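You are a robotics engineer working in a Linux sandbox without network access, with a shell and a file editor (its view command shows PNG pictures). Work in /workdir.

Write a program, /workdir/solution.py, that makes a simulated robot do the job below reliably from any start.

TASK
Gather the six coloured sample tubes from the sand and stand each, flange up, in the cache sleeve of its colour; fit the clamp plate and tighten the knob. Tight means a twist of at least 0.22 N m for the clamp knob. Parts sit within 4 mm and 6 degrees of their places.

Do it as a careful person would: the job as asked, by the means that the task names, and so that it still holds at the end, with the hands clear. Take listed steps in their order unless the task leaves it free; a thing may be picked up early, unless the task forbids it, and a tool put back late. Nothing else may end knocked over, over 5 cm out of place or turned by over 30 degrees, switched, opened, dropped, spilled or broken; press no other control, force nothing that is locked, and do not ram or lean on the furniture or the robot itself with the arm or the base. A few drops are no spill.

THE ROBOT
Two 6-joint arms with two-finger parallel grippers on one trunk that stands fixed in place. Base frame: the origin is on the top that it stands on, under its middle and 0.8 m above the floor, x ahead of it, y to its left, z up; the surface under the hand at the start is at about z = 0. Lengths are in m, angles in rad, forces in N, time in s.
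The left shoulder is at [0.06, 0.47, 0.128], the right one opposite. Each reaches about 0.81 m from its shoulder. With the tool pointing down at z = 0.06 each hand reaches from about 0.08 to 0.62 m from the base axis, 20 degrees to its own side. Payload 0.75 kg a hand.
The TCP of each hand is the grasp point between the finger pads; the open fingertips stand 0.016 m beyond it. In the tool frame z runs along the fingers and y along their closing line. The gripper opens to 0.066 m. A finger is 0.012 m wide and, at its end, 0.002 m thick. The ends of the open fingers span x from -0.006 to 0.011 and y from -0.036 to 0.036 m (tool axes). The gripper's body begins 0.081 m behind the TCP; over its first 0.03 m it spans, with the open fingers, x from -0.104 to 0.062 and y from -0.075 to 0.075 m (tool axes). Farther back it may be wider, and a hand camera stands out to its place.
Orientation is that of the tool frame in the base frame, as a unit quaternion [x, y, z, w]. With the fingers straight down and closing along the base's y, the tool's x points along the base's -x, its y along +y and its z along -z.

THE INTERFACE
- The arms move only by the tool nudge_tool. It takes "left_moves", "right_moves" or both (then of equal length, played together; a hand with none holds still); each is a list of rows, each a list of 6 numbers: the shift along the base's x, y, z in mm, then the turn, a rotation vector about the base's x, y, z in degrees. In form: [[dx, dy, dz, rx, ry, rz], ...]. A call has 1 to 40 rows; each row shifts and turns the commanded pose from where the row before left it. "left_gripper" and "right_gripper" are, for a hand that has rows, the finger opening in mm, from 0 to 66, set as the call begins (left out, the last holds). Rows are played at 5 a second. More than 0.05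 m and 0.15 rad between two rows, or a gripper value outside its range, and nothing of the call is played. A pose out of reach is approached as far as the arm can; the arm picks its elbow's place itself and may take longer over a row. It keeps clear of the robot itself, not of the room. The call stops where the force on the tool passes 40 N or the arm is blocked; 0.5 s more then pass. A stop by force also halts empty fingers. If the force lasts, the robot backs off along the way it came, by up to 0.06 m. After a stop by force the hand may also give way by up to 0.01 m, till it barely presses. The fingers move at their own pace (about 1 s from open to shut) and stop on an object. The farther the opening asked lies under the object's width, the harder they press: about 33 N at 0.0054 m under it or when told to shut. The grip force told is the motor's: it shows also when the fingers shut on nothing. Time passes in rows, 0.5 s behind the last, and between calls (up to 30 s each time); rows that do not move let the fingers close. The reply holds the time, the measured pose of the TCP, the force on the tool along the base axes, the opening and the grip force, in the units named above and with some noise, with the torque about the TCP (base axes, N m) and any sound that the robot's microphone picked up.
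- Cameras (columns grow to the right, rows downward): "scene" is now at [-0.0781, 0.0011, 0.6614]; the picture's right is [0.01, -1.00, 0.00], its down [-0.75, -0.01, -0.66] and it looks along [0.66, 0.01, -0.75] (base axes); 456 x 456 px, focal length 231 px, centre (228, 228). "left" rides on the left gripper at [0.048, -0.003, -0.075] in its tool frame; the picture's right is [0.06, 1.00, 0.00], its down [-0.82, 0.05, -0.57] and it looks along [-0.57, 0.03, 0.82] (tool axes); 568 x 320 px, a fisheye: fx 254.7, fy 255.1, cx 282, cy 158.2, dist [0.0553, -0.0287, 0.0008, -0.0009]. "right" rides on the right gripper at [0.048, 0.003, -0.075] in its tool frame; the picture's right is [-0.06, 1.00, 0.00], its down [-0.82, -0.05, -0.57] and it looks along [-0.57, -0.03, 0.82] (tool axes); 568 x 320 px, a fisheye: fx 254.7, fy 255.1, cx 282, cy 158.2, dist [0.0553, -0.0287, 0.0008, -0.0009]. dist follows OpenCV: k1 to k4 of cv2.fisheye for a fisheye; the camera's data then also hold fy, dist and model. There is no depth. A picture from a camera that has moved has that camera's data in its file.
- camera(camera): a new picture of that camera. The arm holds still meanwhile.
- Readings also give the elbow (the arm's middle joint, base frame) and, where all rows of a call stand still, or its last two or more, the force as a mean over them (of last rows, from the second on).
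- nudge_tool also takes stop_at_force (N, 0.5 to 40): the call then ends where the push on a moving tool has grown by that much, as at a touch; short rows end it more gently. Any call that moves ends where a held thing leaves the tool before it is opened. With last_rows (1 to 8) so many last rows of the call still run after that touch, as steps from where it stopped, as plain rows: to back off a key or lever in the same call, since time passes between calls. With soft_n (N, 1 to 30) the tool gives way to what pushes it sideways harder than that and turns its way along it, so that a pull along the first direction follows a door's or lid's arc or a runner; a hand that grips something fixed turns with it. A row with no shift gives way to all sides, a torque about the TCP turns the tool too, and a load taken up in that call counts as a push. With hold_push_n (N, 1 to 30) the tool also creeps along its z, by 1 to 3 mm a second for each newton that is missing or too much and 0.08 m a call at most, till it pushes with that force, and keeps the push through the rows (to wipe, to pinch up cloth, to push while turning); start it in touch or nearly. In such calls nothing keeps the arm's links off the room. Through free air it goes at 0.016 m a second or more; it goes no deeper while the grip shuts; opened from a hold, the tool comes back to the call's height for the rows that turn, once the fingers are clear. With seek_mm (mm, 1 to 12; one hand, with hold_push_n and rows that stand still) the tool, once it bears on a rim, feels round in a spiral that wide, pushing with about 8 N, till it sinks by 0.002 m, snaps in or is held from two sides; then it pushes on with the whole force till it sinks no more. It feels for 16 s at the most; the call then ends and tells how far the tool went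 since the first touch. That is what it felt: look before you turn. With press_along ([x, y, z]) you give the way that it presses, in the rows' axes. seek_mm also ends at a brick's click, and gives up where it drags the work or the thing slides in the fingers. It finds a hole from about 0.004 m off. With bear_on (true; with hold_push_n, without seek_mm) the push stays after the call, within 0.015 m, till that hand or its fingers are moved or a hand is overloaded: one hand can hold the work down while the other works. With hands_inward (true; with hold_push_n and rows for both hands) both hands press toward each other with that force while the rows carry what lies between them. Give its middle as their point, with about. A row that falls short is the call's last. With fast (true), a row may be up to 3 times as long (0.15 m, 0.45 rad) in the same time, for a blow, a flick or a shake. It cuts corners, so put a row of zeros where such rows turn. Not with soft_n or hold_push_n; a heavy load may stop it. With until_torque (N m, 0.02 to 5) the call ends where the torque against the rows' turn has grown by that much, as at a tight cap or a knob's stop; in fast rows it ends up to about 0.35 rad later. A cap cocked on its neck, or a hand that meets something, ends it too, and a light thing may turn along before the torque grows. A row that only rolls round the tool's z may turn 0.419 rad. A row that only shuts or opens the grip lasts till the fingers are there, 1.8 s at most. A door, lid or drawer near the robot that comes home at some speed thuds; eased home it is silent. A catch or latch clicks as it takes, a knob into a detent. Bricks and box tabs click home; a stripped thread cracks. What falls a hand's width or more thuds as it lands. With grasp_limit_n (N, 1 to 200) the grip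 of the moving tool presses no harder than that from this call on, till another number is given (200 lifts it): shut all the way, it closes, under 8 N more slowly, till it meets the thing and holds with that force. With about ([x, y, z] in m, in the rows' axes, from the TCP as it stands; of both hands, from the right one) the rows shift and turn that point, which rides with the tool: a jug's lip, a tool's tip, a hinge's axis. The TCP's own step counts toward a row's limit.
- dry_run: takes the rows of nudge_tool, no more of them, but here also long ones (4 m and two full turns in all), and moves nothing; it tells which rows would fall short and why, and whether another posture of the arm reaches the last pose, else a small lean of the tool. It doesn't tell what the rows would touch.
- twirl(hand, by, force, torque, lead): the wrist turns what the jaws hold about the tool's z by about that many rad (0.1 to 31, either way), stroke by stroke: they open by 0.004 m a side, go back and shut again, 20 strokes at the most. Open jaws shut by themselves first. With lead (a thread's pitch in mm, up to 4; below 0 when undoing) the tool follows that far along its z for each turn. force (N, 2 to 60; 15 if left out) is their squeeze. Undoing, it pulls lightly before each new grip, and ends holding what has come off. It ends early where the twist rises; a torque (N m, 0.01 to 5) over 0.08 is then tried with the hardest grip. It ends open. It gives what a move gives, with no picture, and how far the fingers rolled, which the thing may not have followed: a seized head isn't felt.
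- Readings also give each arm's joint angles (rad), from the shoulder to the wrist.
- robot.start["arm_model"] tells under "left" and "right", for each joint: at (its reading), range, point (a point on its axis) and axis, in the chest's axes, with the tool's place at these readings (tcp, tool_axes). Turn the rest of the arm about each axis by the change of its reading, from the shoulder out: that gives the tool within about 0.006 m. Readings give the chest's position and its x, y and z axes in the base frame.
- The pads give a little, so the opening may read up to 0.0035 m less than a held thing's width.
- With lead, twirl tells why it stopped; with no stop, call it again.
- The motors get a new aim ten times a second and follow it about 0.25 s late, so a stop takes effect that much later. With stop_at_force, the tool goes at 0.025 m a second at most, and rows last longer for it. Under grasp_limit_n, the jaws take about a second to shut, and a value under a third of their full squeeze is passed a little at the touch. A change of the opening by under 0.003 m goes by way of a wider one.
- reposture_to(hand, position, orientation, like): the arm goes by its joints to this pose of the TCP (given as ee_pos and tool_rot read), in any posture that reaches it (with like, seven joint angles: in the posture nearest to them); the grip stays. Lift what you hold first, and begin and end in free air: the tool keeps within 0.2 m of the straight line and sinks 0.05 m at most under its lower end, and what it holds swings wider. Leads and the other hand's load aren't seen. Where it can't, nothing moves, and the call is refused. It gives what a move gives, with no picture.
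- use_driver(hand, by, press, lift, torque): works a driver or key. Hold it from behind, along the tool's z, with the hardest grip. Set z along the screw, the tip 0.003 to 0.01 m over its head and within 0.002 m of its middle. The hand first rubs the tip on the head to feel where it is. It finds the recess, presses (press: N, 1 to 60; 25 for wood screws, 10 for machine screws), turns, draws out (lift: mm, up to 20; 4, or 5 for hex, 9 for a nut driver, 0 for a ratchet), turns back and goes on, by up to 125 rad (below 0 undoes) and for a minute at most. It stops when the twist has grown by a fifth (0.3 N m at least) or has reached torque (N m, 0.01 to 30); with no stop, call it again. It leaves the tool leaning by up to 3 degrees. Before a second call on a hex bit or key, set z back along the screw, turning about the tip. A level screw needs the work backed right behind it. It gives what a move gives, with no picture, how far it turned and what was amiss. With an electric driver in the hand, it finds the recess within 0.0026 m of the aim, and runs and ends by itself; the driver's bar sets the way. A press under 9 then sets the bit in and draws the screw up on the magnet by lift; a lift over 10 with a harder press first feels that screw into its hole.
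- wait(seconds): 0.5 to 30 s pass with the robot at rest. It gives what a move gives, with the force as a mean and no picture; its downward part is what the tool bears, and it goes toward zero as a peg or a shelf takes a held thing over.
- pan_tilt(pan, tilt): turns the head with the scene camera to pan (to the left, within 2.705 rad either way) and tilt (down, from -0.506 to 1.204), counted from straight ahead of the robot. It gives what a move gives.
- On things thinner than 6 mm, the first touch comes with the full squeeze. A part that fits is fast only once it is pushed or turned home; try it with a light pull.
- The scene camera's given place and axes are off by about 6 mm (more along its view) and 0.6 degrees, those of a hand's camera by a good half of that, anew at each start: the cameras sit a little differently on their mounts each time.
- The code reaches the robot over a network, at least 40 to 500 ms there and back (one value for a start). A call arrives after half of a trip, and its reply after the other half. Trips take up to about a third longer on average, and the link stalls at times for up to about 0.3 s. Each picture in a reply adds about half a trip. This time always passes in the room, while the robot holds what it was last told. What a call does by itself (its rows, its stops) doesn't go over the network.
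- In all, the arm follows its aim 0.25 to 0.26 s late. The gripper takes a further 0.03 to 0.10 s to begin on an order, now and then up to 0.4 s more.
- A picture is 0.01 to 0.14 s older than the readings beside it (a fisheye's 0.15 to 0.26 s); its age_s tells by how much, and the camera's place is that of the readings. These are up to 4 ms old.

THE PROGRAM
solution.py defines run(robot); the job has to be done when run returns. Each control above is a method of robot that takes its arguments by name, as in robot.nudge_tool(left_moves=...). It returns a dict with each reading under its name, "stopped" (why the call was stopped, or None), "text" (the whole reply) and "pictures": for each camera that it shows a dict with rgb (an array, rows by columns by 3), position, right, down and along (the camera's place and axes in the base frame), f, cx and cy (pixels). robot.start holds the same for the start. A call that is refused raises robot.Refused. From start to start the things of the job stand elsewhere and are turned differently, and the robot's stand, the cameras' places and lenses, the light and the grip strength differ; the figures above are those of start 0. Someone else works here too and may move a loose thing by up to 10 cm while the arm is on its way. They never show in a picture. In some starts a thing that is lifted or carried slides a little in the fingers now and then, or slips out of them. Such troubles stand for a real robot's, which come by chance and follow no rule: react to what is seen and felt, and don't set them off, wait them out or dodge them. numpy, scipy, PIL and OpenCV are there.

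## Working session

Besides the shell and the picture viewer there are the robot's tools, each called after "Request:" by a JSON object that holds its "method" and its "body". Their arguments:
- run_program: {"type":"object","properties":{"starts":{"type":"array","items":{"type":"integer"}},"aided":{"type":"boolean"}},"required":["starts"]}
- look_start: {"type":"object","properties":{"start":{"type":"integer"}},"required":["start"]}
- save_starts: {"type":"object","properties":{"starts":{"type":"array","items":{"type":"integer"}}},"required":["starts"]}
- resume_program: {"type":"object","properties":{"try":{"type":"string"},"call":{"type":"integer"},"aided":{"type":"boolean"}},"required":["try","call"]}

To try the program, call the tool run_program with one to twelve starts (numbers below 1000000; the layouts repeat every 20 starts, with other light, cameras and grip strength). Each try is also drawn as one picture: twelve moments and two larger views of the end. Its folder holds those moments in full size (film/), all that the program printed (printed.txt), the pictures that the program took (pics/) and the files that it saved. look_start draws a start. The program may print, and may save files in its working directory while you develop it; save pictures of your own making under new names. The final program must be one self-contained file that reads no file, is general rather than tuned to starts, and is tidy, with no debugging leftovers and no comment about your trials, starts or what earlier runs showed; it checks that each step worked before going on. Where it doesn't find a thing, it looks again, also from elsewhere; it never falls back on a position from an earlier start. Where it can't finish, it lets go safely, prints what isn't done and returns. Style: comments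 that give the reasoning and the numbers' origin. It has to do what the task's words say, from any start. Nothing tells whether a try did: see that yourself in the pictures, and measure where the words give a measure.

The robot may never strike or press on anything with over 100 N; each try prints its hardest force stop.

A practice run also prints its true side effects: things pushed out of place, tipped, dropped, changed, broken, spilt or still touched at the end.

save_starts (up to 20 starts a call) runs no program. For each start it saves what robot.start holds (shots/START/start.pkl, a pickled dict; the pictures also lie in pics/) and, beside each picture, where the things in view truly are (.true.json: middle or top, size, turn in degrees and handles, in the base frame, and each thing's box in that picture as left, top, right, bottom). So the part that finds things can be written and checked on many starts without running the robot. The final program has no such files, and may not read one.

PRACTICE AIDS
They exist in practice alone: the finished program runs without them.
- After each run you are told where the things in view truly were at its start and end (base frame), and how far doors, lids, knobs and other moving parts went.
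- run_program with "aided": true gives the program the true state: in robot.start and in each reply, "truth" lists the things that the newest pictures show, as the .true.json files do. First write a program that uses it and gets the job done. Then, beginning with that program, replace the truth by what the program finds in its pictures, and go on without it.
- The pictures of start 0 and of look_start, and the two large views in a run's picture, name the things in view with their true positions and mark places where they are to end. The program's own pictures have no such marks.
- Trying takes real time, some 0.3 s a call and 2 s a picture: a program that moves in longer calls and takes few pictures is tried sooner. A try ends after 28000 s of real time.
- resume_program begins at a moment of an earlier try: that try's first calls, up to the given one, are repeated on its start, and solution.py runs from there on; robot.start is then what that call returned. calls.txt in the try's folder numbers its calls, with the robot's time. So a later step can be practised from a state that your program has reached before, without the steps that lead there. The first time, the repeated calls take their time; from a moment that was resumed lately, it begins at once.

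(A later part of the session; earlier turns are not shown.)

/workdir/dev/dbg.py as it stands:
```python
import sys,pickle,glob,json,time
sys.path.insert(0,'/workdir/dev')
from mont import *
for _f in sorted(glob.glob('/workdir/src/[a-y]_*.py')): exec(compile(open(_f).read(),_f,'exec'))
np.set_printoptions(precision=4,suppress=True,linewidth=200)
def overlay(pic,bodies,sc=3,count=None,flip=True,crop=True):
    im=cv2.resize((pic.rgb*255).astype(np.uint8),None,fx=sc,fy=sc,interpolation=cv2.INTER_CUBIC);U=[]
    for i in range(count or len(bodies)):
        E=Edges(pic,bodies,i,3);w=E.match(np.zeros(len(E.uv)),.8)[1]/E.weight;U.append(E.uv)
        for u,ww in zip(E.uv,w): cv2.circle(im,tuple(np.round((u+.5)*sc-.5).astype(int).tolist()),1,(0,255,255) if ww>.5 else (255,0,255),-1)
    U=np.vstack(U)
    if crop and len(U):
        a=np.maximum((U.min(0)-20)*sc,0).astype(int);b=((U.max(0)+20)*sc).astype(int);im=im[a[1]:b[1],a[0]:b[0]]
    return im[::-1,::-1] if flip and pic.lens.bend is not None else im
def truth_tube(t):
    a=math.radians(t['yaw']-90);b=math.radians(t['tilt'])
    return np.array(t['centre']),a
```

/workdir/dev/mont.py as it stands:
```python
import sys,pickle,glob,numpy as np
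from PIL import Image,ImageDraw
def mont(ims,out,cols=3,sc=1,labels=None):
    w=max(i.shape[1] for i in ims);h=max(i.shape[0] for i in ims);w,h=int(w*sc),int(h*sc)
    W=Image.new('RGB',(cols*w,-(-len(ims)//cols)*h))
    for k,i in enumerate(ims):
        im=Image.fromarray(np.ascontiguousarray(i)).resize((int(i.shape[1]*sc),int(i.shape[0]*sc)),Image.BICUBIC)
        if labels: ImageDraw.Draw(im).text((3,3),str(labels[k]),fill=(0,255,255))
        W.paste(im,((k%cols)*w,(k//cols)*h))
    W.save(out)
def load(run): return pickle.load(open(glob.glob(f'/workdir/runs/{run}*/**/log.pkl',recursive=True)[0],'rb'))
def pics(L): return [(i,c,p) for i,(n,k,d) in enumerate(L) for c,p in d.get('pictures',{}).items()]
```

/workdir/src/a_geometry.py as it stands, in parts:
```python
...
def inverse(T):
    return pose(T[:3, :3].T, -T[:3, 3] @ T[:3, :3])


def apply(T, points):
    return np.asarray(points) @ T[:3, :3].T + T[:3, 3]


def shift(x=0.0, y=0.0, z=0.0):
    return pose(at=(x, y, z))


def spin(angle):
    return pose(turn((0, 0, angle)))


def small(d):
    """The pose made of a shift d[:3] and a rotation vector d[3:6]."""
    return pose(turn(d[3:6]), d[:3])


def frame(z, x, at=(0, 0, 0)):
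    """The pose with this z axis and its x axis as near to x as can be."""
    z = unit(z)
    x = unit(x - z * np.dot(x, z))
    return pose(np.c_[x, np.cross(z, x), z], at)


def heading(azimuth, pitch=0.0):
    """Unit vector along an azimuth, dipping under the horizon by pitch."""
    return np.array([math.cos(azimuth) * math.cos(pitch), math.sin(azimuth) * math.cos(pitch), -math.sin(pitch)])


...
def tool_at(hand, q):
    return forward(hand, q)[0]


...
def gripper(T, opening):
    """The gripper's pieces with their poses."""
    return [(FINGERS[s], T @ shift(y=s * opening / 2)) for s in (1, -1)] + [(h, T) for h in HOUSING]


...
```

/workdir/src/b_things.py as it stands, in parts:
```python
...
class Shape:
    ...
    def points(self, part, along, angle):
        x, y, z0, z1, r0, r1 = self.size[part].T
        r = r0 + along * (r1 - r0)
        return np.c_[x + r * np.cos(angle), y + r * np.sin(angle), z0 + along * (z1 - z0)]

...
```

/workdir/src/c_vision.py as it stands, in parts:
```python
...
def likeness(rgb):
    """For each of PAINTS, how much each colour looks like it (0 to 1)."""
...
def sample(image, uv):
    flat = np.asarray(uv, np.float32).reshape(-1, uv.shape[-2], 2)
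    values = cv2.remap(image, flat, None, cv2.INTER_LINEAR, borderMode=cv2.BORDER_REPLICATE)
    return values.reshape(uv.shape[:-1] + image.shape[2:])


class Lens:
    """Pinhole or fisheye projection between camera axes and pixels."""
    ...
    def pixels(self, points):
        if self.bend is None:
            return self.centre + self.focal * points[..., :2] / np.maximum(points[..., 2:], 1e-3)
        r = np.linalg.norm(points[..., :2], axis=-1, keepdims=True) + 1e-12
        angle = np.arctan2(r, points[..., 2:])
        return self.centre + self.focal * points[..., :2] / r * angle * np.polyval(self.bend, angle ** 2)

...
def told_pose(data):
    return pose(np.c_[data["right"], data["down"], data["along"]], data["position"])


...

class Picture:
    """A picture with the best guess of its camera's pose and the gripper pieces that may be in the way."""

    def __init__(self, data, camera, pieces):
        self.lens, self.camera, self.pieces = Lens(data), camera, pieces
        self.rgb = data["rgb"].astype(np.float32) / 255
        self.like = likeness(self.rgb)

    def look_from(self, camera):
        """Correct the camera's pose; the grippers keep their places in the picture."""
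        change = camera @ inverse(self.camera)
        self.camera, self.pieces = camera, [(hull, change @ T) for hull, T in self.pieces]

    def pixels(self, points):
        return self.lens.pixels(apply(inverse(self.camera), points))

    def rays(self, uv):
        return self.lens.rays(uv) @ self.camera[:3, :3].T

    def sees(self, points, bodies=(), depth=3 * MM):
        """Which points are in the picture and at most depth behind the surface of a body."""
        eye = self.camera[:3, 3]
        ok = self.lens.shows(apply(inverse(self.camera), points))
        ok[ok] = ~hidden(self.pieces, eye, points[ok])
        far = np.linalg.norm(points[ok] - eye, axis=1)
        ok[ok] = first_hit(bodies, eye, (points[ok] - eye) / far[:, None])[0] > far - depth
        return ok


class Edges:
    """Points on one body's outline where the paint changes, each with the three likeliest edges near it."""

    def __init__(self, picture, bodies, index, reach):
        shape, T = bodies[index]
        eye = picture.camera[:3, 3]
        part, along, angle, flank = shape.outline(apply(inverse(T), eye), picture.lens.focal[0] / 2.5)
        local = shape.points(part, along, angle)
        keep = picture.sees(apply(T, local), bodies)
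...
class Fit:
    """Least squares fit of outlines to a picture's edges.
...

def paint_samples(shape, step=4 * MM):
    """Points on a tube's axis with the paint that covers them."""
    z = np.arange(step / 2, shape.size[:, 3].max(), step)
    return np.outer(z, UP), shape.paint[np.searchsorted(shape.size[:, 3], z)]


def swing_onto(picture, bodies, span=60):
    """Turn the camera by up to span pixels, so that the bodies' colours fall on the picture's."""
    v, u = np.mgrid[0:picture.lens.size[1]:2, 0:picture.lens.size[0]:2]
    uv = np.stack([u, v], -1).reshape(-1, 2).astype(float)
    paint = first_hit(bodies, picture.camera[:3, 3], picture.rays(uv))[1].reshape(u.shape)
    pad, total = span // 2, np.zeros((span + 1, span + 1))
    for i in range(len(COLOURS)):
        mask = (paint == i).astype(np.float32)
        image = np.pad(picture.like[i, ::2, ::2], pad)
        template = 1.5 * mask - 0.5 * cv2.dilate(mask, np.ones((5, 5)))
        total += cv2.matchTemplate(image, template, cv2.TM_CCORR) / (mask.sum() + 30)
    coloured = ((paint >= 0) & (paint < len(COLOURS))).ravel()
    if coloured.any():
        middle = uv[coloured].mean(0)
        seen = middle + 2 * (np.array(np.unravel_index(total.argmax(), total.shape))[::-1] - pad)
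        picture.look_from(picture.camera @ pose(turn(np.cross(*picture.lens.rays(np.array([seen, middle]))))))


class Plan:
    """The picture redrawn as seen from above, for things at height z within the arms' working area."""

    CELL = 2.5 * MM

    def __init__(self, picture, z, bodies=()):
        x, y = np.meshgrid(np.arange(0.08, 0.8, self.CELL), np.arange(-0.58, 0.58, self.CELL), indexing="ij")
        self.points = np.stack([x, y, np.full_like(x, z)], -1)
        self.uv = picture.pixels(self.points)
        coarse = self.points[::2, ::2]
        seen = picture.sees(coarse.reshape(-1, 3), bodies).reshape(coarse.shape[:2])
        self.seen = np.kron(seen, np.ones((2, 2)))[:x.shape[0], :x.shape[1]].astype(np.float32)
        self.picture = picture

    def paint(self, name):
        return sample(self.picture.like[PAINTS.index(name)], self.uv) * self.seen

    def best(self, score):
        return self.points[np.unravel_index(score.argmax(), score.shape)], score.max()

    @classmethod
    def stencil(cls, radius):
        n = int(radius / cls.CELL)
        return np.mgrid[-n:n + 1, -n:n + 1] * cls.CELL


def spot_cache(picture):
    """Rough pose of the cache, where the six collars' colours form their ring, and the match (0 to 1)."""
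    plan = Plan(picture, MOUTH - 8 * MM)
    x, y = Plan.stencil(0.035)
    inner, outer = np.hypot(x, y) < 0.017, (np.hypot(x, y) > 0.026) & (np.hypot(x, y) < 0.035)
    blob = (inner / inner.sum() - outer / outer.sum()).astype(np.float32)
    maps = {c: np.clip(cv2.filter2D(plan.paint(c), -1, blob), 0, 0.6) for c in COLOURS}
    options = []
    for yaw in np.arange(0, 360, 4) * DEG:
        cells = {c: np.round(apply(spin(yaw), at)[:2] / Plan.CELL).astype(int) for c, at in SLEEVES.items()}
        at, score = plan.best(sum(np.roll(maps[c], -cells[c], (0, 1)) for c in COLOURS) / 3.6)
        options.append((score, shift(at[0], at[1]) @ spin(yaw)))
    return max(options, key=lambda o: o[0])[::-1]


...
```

View /workdir/v/a.png

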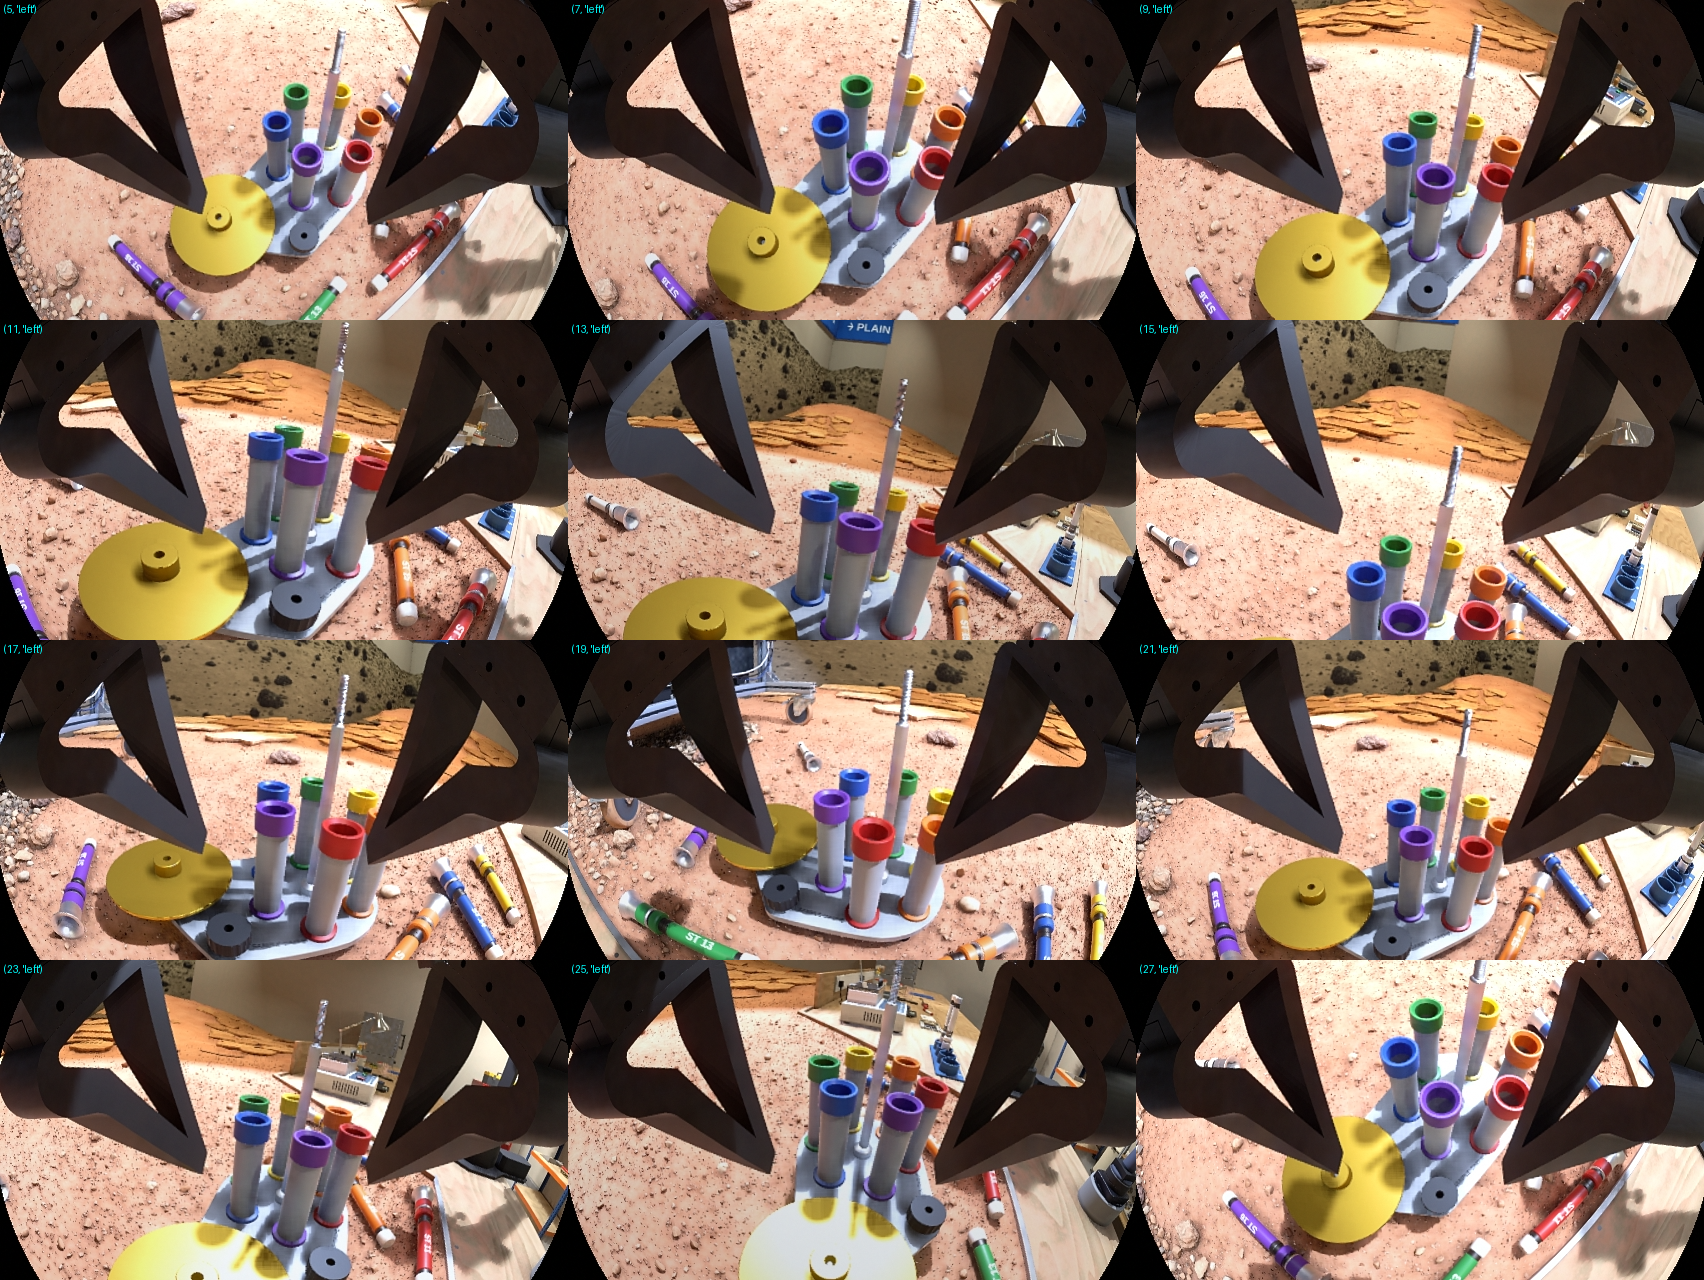

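```bash
cd /workdir; python - <<'E'
s=open('src/c_vision.py').read()
a=s.index('class Picture:');b=s.index('    def look_from')
s=s[:a]+'''class View:
    """A camera's lens and pose, with the gripper pieces that may be in its way."""

    def __init__(self, lens, camera, pieces):
        self.lens, self.camera, self.pieces = lens, camera, pieces

'''+s[b:]
s=s.replace('''class Edges:''','''class Picture(View):
    def __init__(self, data, camera, pieces):
        super().__init__(Lens(data), camera, pieces)
        self.rgb = data["rgb"].astype(np.float32) / 255
        self.like = likeness(self.rgb)


class Edges:''')
a=s.index('def paint_samples');b=s.index('def swing_onto')
s=s[:a]+s[b:]
a=s.index('class Plan:')
s=s[:a]+'''class Plan:
    """The picture redrawn as seen from above, for things at height z within the arms' working area."""

    CELL = 3.5 * MM

    def __init__(self, picture, z, bodies=()):
        x, y = np.meshgrid(np.arange(0.1, 0.72, self.CELL), np.arange(-0.54, 0.54, self.CELL), indexing="ij")
        self.points = np.stack([x, y, np.full_like(x, z)], -1)
        self.picture, self.uv = picture, picture.pixels(self.points)
        coarse = self.points[::2, ::2]
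        seen = picture.sees(coarse.reshape(-1, 3), bodies).reshape(coarse.shape[:2])
        self.seen = np.kron(seen, np.ones((2, 2)))[:x.shape[0], :x.shape[1]].astype(np.float32)

    @classmethod
    def stencil(cls, radius):
        n = int(radius / cls.CELL)
        return np.mgrid[-n:n + 1, -n:n + 1] * cls.CELL

    def paint(self, name):
        return sample(self.picture.like[PAINTS.index(name)], self.uv) * self.seen

    @staticmethod
    def contrast(image, inner, outer):
        """For each cell, the image's mean under the inner stencil less that under the outer one."""
        return cv2.filter2D(image, -1, (inner / inner.sum() - outer / outer.sum()).astype(np.float32))

    def peaks(self, score, count):
        """The cells of the highest peaks that lie at least 40 mm apart."""
        tops = np.argwhere((score == cv2.dilate(score, np.ones((23, 23)))) & (score > 0.12))
        return sorted(map(tuple, tops), key=lambda cell: -score[cell])[:count]


def spot_cache(picture):
    """Rough pose of the cache, where the six collars' colours form their ring, or None."""
    plan = Plan(picture, MOUTH - 8 * MM)
    r = np.hypot(*Plan.stencil(0.035))
    blobs = {c: np.clip(Plan.contrast(plan.paint(c), r < 0.017, (r > 0.026) & (r < 0.035)), 0, 0.6) for c in COLOURS}
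    yaws = np.arange(0, 360, 4) * DEG
    scores = np.array([sum(np.roll(blobs[c], -np.round(apply(spin(yaw), at)[:2] / Plan.CELL).astype(int), (0, 1))
                           for c, at in SLEEVES.items()) for yaw in yaws])
    k, i, j = np.unravel_index(scores.argmax(), scores.shape)
    # A collar scores 0.6 at most, so this takes three of them.
    return shift(*plan.points[i, j, :2]) @ spin(yaws[k]) if scores.max() > 1.4 else None


def lying(x, y, yaw):
    """A tube with its middle at x, y: it rests on its 11 mm tip and 20.5 mm flange, so it rises by 3 degrees."""
    return frame(heading(yaw, -3 * DEG), -UP, (x, y, 16 * MM)) @ shift(z=-TUBE_LENGTH / 2)


def spot_tube(plan, colour, count):
    """Rough poses of a lying tube by its coloured stretches, each with the flange at either end."""
    x, y = Plan.stencil(0.105)
    shape, image, yaws, scores = TUBES[colour], plan.paint(colour), np.arange(0, 360, 6) * DEG, []
    painted = shape.size[shape.paint == PAINTS.index(colour)]
    for yaw in yaws:
        along = x * math.cos(yaw) + y * math.sin(yaw) + TUBE_LENGTH / 2
        aside = np.abs(y * math.cos(yaw) - x * math.sin(yaw))
        mask = sum((along > z0) & (along < z1) & (aside < r) for _, _, z0, z1, r, _ in painted)
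        scores.append(Plan.contrast(image, mask, (along > 0) & (along < TUBE_LENGTH) & (aside < 0.024) & (mask == 0)))
    scores = np.array(scores)
    poses = []
    for cell in plan.peaks(scores.max(0), count):
        near = np.linalg.norm(plan.points - plan.points[cell], axis=2) < 0.05
        best = scores[:, cell[0], cell[1]].argmax()
        for k in (best, (best + len(yaws) // 2) % len(yaws)):
            poses.append(lying(*plan.points[near][scores[k][near].argmax(), :2], yaws[k]))
    return poses


def spot_disc(plan, paint, radius, count):
    """Rough middles of round patches of one paint in the plan's plane."""
    r = np.hypot(*Plan.stencil(radius + 0.015))
    score = Plan.contrast(plan.paint(paint), r < radius, (r > radius + 0.005) & (r < radius + 0.015))
    return [plan.points[cell] for cell in plan.peaks(score, count)]


def fit_thing(picture, shape, guess, spread, others=(), reaches=(10, 6, 3, 3)):
    """Pose of one thing with the camera's pose taken as known.

    spread: shifts in m along the base's axes, then turns about them round the thing's middle.
    """
    middle = shift(*apply(guess, shape.size[:, 3].max() / 2 * UP))
    camera = picture.camera
    return Fit(picture, lambda x: (camera, [(shape, middle @ small(x) @ inverse(middle) @ guess), *others]),
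               spread, 1, reaches)


def fit_camera(picture, camera, bodies, spread, reaches=(10, 6, 3, 3)):
    """Pose of the camera from the first body, whose pose is taken as known."""
    return Fit(picture, lambda x: (camera @ small(x), bodies), np.repeat(spread, 3), 1, reaches)
'''
open('src/c_vision.py','w').write(s)
E
cat > dev/t.py <<'E'
exec(open('dbg.py').read())
L=load('003');tr={t['name']:t for t in json.load(open(f'../shots/6/pics/000_scene.true.json'))['things']}
Z={'left':np.radians([-.49,.12,-.29,.58,1.32,8.7]),'right':np.radians([.51,.05,.06,-.93,-.37,.24])}
C=shift(.459,.0145);ims=[]
st=L[0][2]
q6=lambda d,h:np.delete(d[h+'_joint angles'],2)
for i,c,data in pics(L)[4::2]:
    M=inverse(tool_at(c,q6(st,c)))@told_pose(st['pictures'][c])
    T=tool_at(c,q6(L[i-1][2],c)+Z[c])
    pic=Picture(data,T@M,gripper(T,.066));t0=time.time()
    f=fit_camera(pic,pic.camera,[(CACHE,C)],(.005,.02));out=f'{i} {c} cache {f.share[0]:.2f} {f.found[0]:.0f} |'
    plan=Plan(pic,.018,[(CACHE,C)]);B=[(CACHE,C)]
    for n in COLOURS:
        m,yaw=truth_tube(tr[n+' sample tube']);out+=f' {n[0]}:'
        for g in spot_tube(plan,n,2):
            f=fit_thing(pic,TUBES[n],g,[.008,.008,.001,.01,.01,.08],[(CACHE,C)],reaches=(6,3,3));T=f.bodies[0][1]
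            e=(math.degrees(math.atan2(T[1,2],T[0,2])-yaw)+180)%360-180
            out+=f" [{f.share[0]:.2f} {f.found[0]:.0f} {np.linalg.norm(apply(T,.0975*UP)-m)*1000:.0f}mm {e:.0f}]"
    for n,paint,r,z0,zp,key in (('plate','yellow',.075,.044,.004,'clamp plate'),('knob','dark',.02,.03,.015,'clamp knob')):
        out+=f' {n}:'
        for at in spot_disc(Plan(pic,z0+zp,[(CACHE,C)]),paint,r,3):
            f=fit_thing(pic,SHAPES[n],shift(at[0],at[1],z0),[.008,.008,.001,.01,.01,1e-4],[(CACHE,C)],reaches=(6,3,3));T=f.bodies[0][1]
            out+=f" [{f.share[0]:.2f} {f.found[0]:.0f} {np.linalg.norm(T[:2,3]-tr[key]['centre'][:2])*1000:.0f}mm]"
    print(out,round(time.time()-t0,1))
E
cd dev; python t.py
```

```text
5 left cache 0.00 0 | g: b: p: r: o: y: plate: knob: 4.6
9 left cache 0.00 0 | g: b: p: r: o: y: plate: knob: 4.0
13 left cache 0.00 0 | g: b: p: r: o: y: plate: knob: 4.3
17 left cache 0.00 0 | g: b: p: r: o: y: plate: knob: 3.9
21 left cache 0.00 0 | g: b: p: r: o: y: plate: knob: 4.2
25 left cache 0.00 0 | g: b: p: r: o: y: plate: knob: 3.9
29 left cache 0.00 0 | g: b: p: r: o: y: plate: knob: 3.8
34 right cache 0.00 0 | g: b: p: r: o: y: plate: knob: 3.8
38 right cache 0.00 0 | g: b: p: r: o: y: plate: knob: 3.7
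42 right cache 0.00 0 | g: b: p: r: o: y: plate: knob: 3.8
46 right cache 0.00 0 | g: b: p: r: o: y: plate: knob: 3.9
50 right cache 0.00 0 | g: b: p: r: o: y: plate: knob: 3.6
```

```bash
cd /workdir/dev; sed -i 's/gripper(T,.066));t0/gripper(T,.066)[:2]);t0/' t.py; python -m cProfile -s tottime t.py 2>&1 | head -36 | cut -c1-420; nproc; python -c "import cv2;print(cv2.__version__,cv2.getNumThreads())"
```

```text
5 left cache 0.72 279 | g: [0.45 32 24mm -1] [0.37 43 55mm 178] [0.25 33 97mm 177] [0.39 33 47mm -0] b: p: [0.75 94 0mm 0] [0.38 51 5mm -177] r: [0.76 87 1mm 0] [0.39 42 7mm 179] o: y: [0.17 20 472mm -141] [0.18 23 475mm 36] [0.15 21 536mm 155] [0.17 27 530mm -26] plate: [0.85 118 1mm] knob: [0.42 22 281mm] [0.44 24 16mm] [0.33 9 92mm] 5.7
9 left cache 0.74 332 | g: b: p: [0.32 30 66mm 179] [0.43 30 29mm -0] r: [0.47 45 26mm -0] [0.43 37 9mm 176] o: [0.28 31 57mm -174] [0.61 46 0mm 0] [0.62 47 0mm -0] [0.32 36 58mm 179] y: [0.12 19 541mm 80] [0.13 19 536mm -103] [0.17 20 581mm 8] [0.11 14 527mm -167] plate: [0.84 116 1mm] knob: [0.23 4 567mm] [0.20 8 482mm] [0.44 19 113mm] 5.3
13 left cache 0.77 376 | g: b: [0.51 58 6mm -0] [0.33 36 8mm 178] [0.33 42 60mm 170] [0.40 44 4mm -7] p: r: o: [0.39 27 286mm 17] [0.38 24 286mm -164] [0.30 29 219mm -160] [0.35 37 213mm 13] y: [0.29 25 68mm 175] [0.36 20 13mm -6] [0.43 24 4mm -1] [0.23 15 36mm 171] plate: [0.82 87 0mm] knob: [0.49 20 432mm] [0.46 21 72mm] [0.33 15 249mm] 4.8
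17 left cache 0.74 365 | g: b: [0.48 59 4mm -5] [0.31 34 5mm 177] [0.36 32 60mm 175] [0.48 58 5mm -5] p: [0.75 65 0mm 0] [0.39 45 11mm -179] r: o: [0.41 40 245mm 34] [0.32 26 243mm -148] [0.35 19 313mm -159] [0.32 24 310mm 19] y: [0.48 43 0mm -0] [0.28 17 13mm 176] [0.18 22 523mm -74] [0.15 19 526mm 105] plate: [0.84 120 0mm] knob: [0.43 15 135mm] [0.34 21 269mm] [0.48 39 17mm] 5.5
21 left cache 0.75 370 | g: b: [0.41 36 3mm -7] [0.30 26 23mm 171] [0.19 6 268mm 102] [0.30 14 275mm -81] p: [0.76 67 1mm -0] [0.40 44 13mm -178] r: o: [0.28 32 283mm -53] [0.22 27 283mm 132] [0.37 23 275mm -163] [0.34 24 271mm 19] y: [0.17 23 464mm 12] [0.20 23 466mm -168] [0.11 20 519mm -77] [0.15 28 518mm 102] plate: [0.86 141 0mm] knob: [0.43 20 460mm] [0.45 19 103mm] [0.32 13 266mm] 5.1
25 left cache 0.74 405 | g: [0.37 27 25mm -3] [0.34 42 54mm -178] [0.26 30 93mm -178] [0.34 29 49mm -1] b: [0.41 13 236mm -84] [0.39 10 228mm 97] [0.32 7 321mm 97] [0.42 14 312mm -85] p: r: [0.32 21 49mm -20] [0.26 19 65mm 163] o: [0.43 16 436mm -173] [0.37 14 441mm 11] [0.31 5 277mm 18] [0.37 10 294mm -163] y: [0.18 40 438mm 15] [0.21 47 433mm -165] [0.20 47 434mm 20] [0.20 45 436mm -157] plate: knob: [0.25 13 283mm
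29 left cache 0.73 266 | g: b: p: [0.82 66 1mm -0] [0.43 41 28mm -177] [0.45 50 60mm 180] [0.82 66 1mm -0] r: [0.78 84 1mm 0] [0.40 37 7mm -177] o: [0.31 29 59mm 178] [0.38 25 7mm 1] [0.57 34 2mm -0] [0.31 29 58mm 179] y: [0.20 25 470mm 38] [0.21 25 465mm -144] [0.19 25 452mm 180] [0.22 29 439mm 2] plate: [0.81 121 1mm] knob: [0.19 4 607mm] [0.46 27 23mm] [0.44 16 82mm] 4.9
34 right cache 0.74 361 | g: [0.75 60 1mm 0] [0.42 29 18mm 176] b: p: [0.18 10 88mm -162] [0.25 9 44mm 17] [0.42 12 27mm 22] [0.21 11 63mm -157] r: [0.16 17 110mm -177] [0.20 14 64mm 2] [0.16 17 110mm -177] [0.18 14 64mm 3] o: [0.27 11 311mm -1] [0.15 7 301mm -179] [0.14 7 251mm -61] [0.20 13 284mm 121] y: [0.16 14 556mm 81] [0.13 8 563mm -96] [0.20 11 553mm 73] [0.23 9 513mm -107] plate: [0.64 34 0mm] knob: [0.26 8 
38 right cache 0.71 359 | g: [0.74 70 2mm 0] [0.39 25 21mm 179] b: p: [0.24 11 73mm 40] [0.33 14 46mm -147] [0.26 9 38mm -145] [0.23 10 68mm 38] r: o: [0.25 20 246mm 2] [0.23 25 277mm 178] [0.21 25 281mm 179] [0.18 16 276mm -3] y: [0.14 7 572mm 90] [0.11 4 578mm -92] [0.17 7 506mm -101] [0.26 16 543mm 77] plate: [0.70 59 1mm] knob: [0.69 49 1mm] [0.28 8 479mm] [0.21 9 300mm] 5.4
42 right cache 0.72 382 | g: [0.44 10 88mm -5] [0.39 11 40mm 175] [0.44 10 88mm -5] [0.38 9 48mm 170] b: [0.55 55 2mm 0] [0.29 26 16mm 172] p: [0.33 25 46mm 2] [0.48 25 9mm -179] [0.48 25 22mm 168] [0.25 21 35mm -17] r: o: [0.32 30 277mm 34] [0.33 22 254mm -150] [0.25 34 263mm -32] [0.26 34 314mm 143] y: [0.12 6 493mm -130] [0.15 10 500mm 48] [0.17 14 560mm 78] [0.13 8 555mm -100] plate: [0.70 56 0mm] knob: [0.59 43 
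46 right cache 0.78 404 | g: [0.28 13 30mm -6] [0.24 12 62mm 175] [0.22 13 91mm 174] [0.29 15 55mm -6] b: p: [0.25 6 91mm -120] [0.15 3 62mm 61] r: [0.38 40 49mm 176] [0.38 29 18mm -0] [0.71 47 0mm 1] [0.39 41 49mm 177] o: [0.32 22 21mm 1] [0.26 27 71mm -179] [0.31 6 402mm 24] [0.47 7 408mm -156] y: plate: knob: [0.67 25 0mm] [0.31 10 376mm] [0.25 8 317mm] 5.1
50 right cache 0.75 280 | g: [0.66 39 1mm 0] [0.42 27 20mm 177] [0.35 31 59mm 178] [0.67 40 1mm 1] b: [0.33 19 19mm -177] [0.24 21 55mm 1] [0.18 17 86mm 2] [0.30 22 48mm 180] p: [0.37 19 58mm -179] [0.71 23 7mm 3] [0.71 23 7mm 3] [0.37 19 58mm -179] r: [0.42 26 18mm 1] [0.37 35 51mm -179] [0.26 27 82mm -179] [0.38 28 33mm 0] o: [0.63 114 0mm -0] [0.33 59 4mm 180] [0.24 11 303mm -2] [0.20 9 294mm 178] y: [0.13 10 562m
         3567039 function calls (3551953 primitive calls) in 64.877 seconds

   Ordered by: internal time

   ncalls  tottime  percall  cumtime  percall filename:lineno(function)
     4344   39.436    0.009   39.436    0.009 {filter2D}
     7176    4.324    0.001    4.745    0.001 b_things.py:22(cast)
    25883    1.476    0.000    2.082    0.000 _index_tricks_impl.py:344(__getitem__)
    52269    1.413    0.000    1.413    0.000 {method 'reduce' of 'numpy.ufunc' objects}
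       72    0.988    0.014   42.487    0.590 c_vision.py:282(spot_tube)
     5250    0.933    0.000    0.933    0.000 c_vision.py:16(off)
    24426    0.832    0.000    1.111    0.000 _polynomial_impl.py:711(polyval)
      738    0.790    0.001    3.646    0.005 b_things.py:38(outline)
     6714    0.656    0.000    1.482    0.000 c_vision.py:40(pixels)
      242    0.625    0.003   18.364    0.076 c_vision.py:179(__init__)
   203801    0.555    0.000    0.555    0.000 {built-in method numpy.array}
    25857    0.531    0.000    1.203    0.000 _linalg.py:2623(norm)
    20352    0.505    0.000    0.513    0.000 a_geometry.py:46(apply)
    18000    0.485    0.000    0.841    0.000 a_geometry.py:89(ramp)
    17280    0.469    0.000    0.469    0.000 c_vision.py:290(<genexpr>)
      738    0.457    0.001    2.858    0.004 c_vision.py:146(search)
     2310    0.405    0.000    0.405    0.000 {remap}
     2952    0.392    0.000    1.249    0.000 c_vision.py:47(rays)
    31068    0.343    0.000    0.343    0.000 _methods.py:98(_clip)
2
4.12.0 2
```

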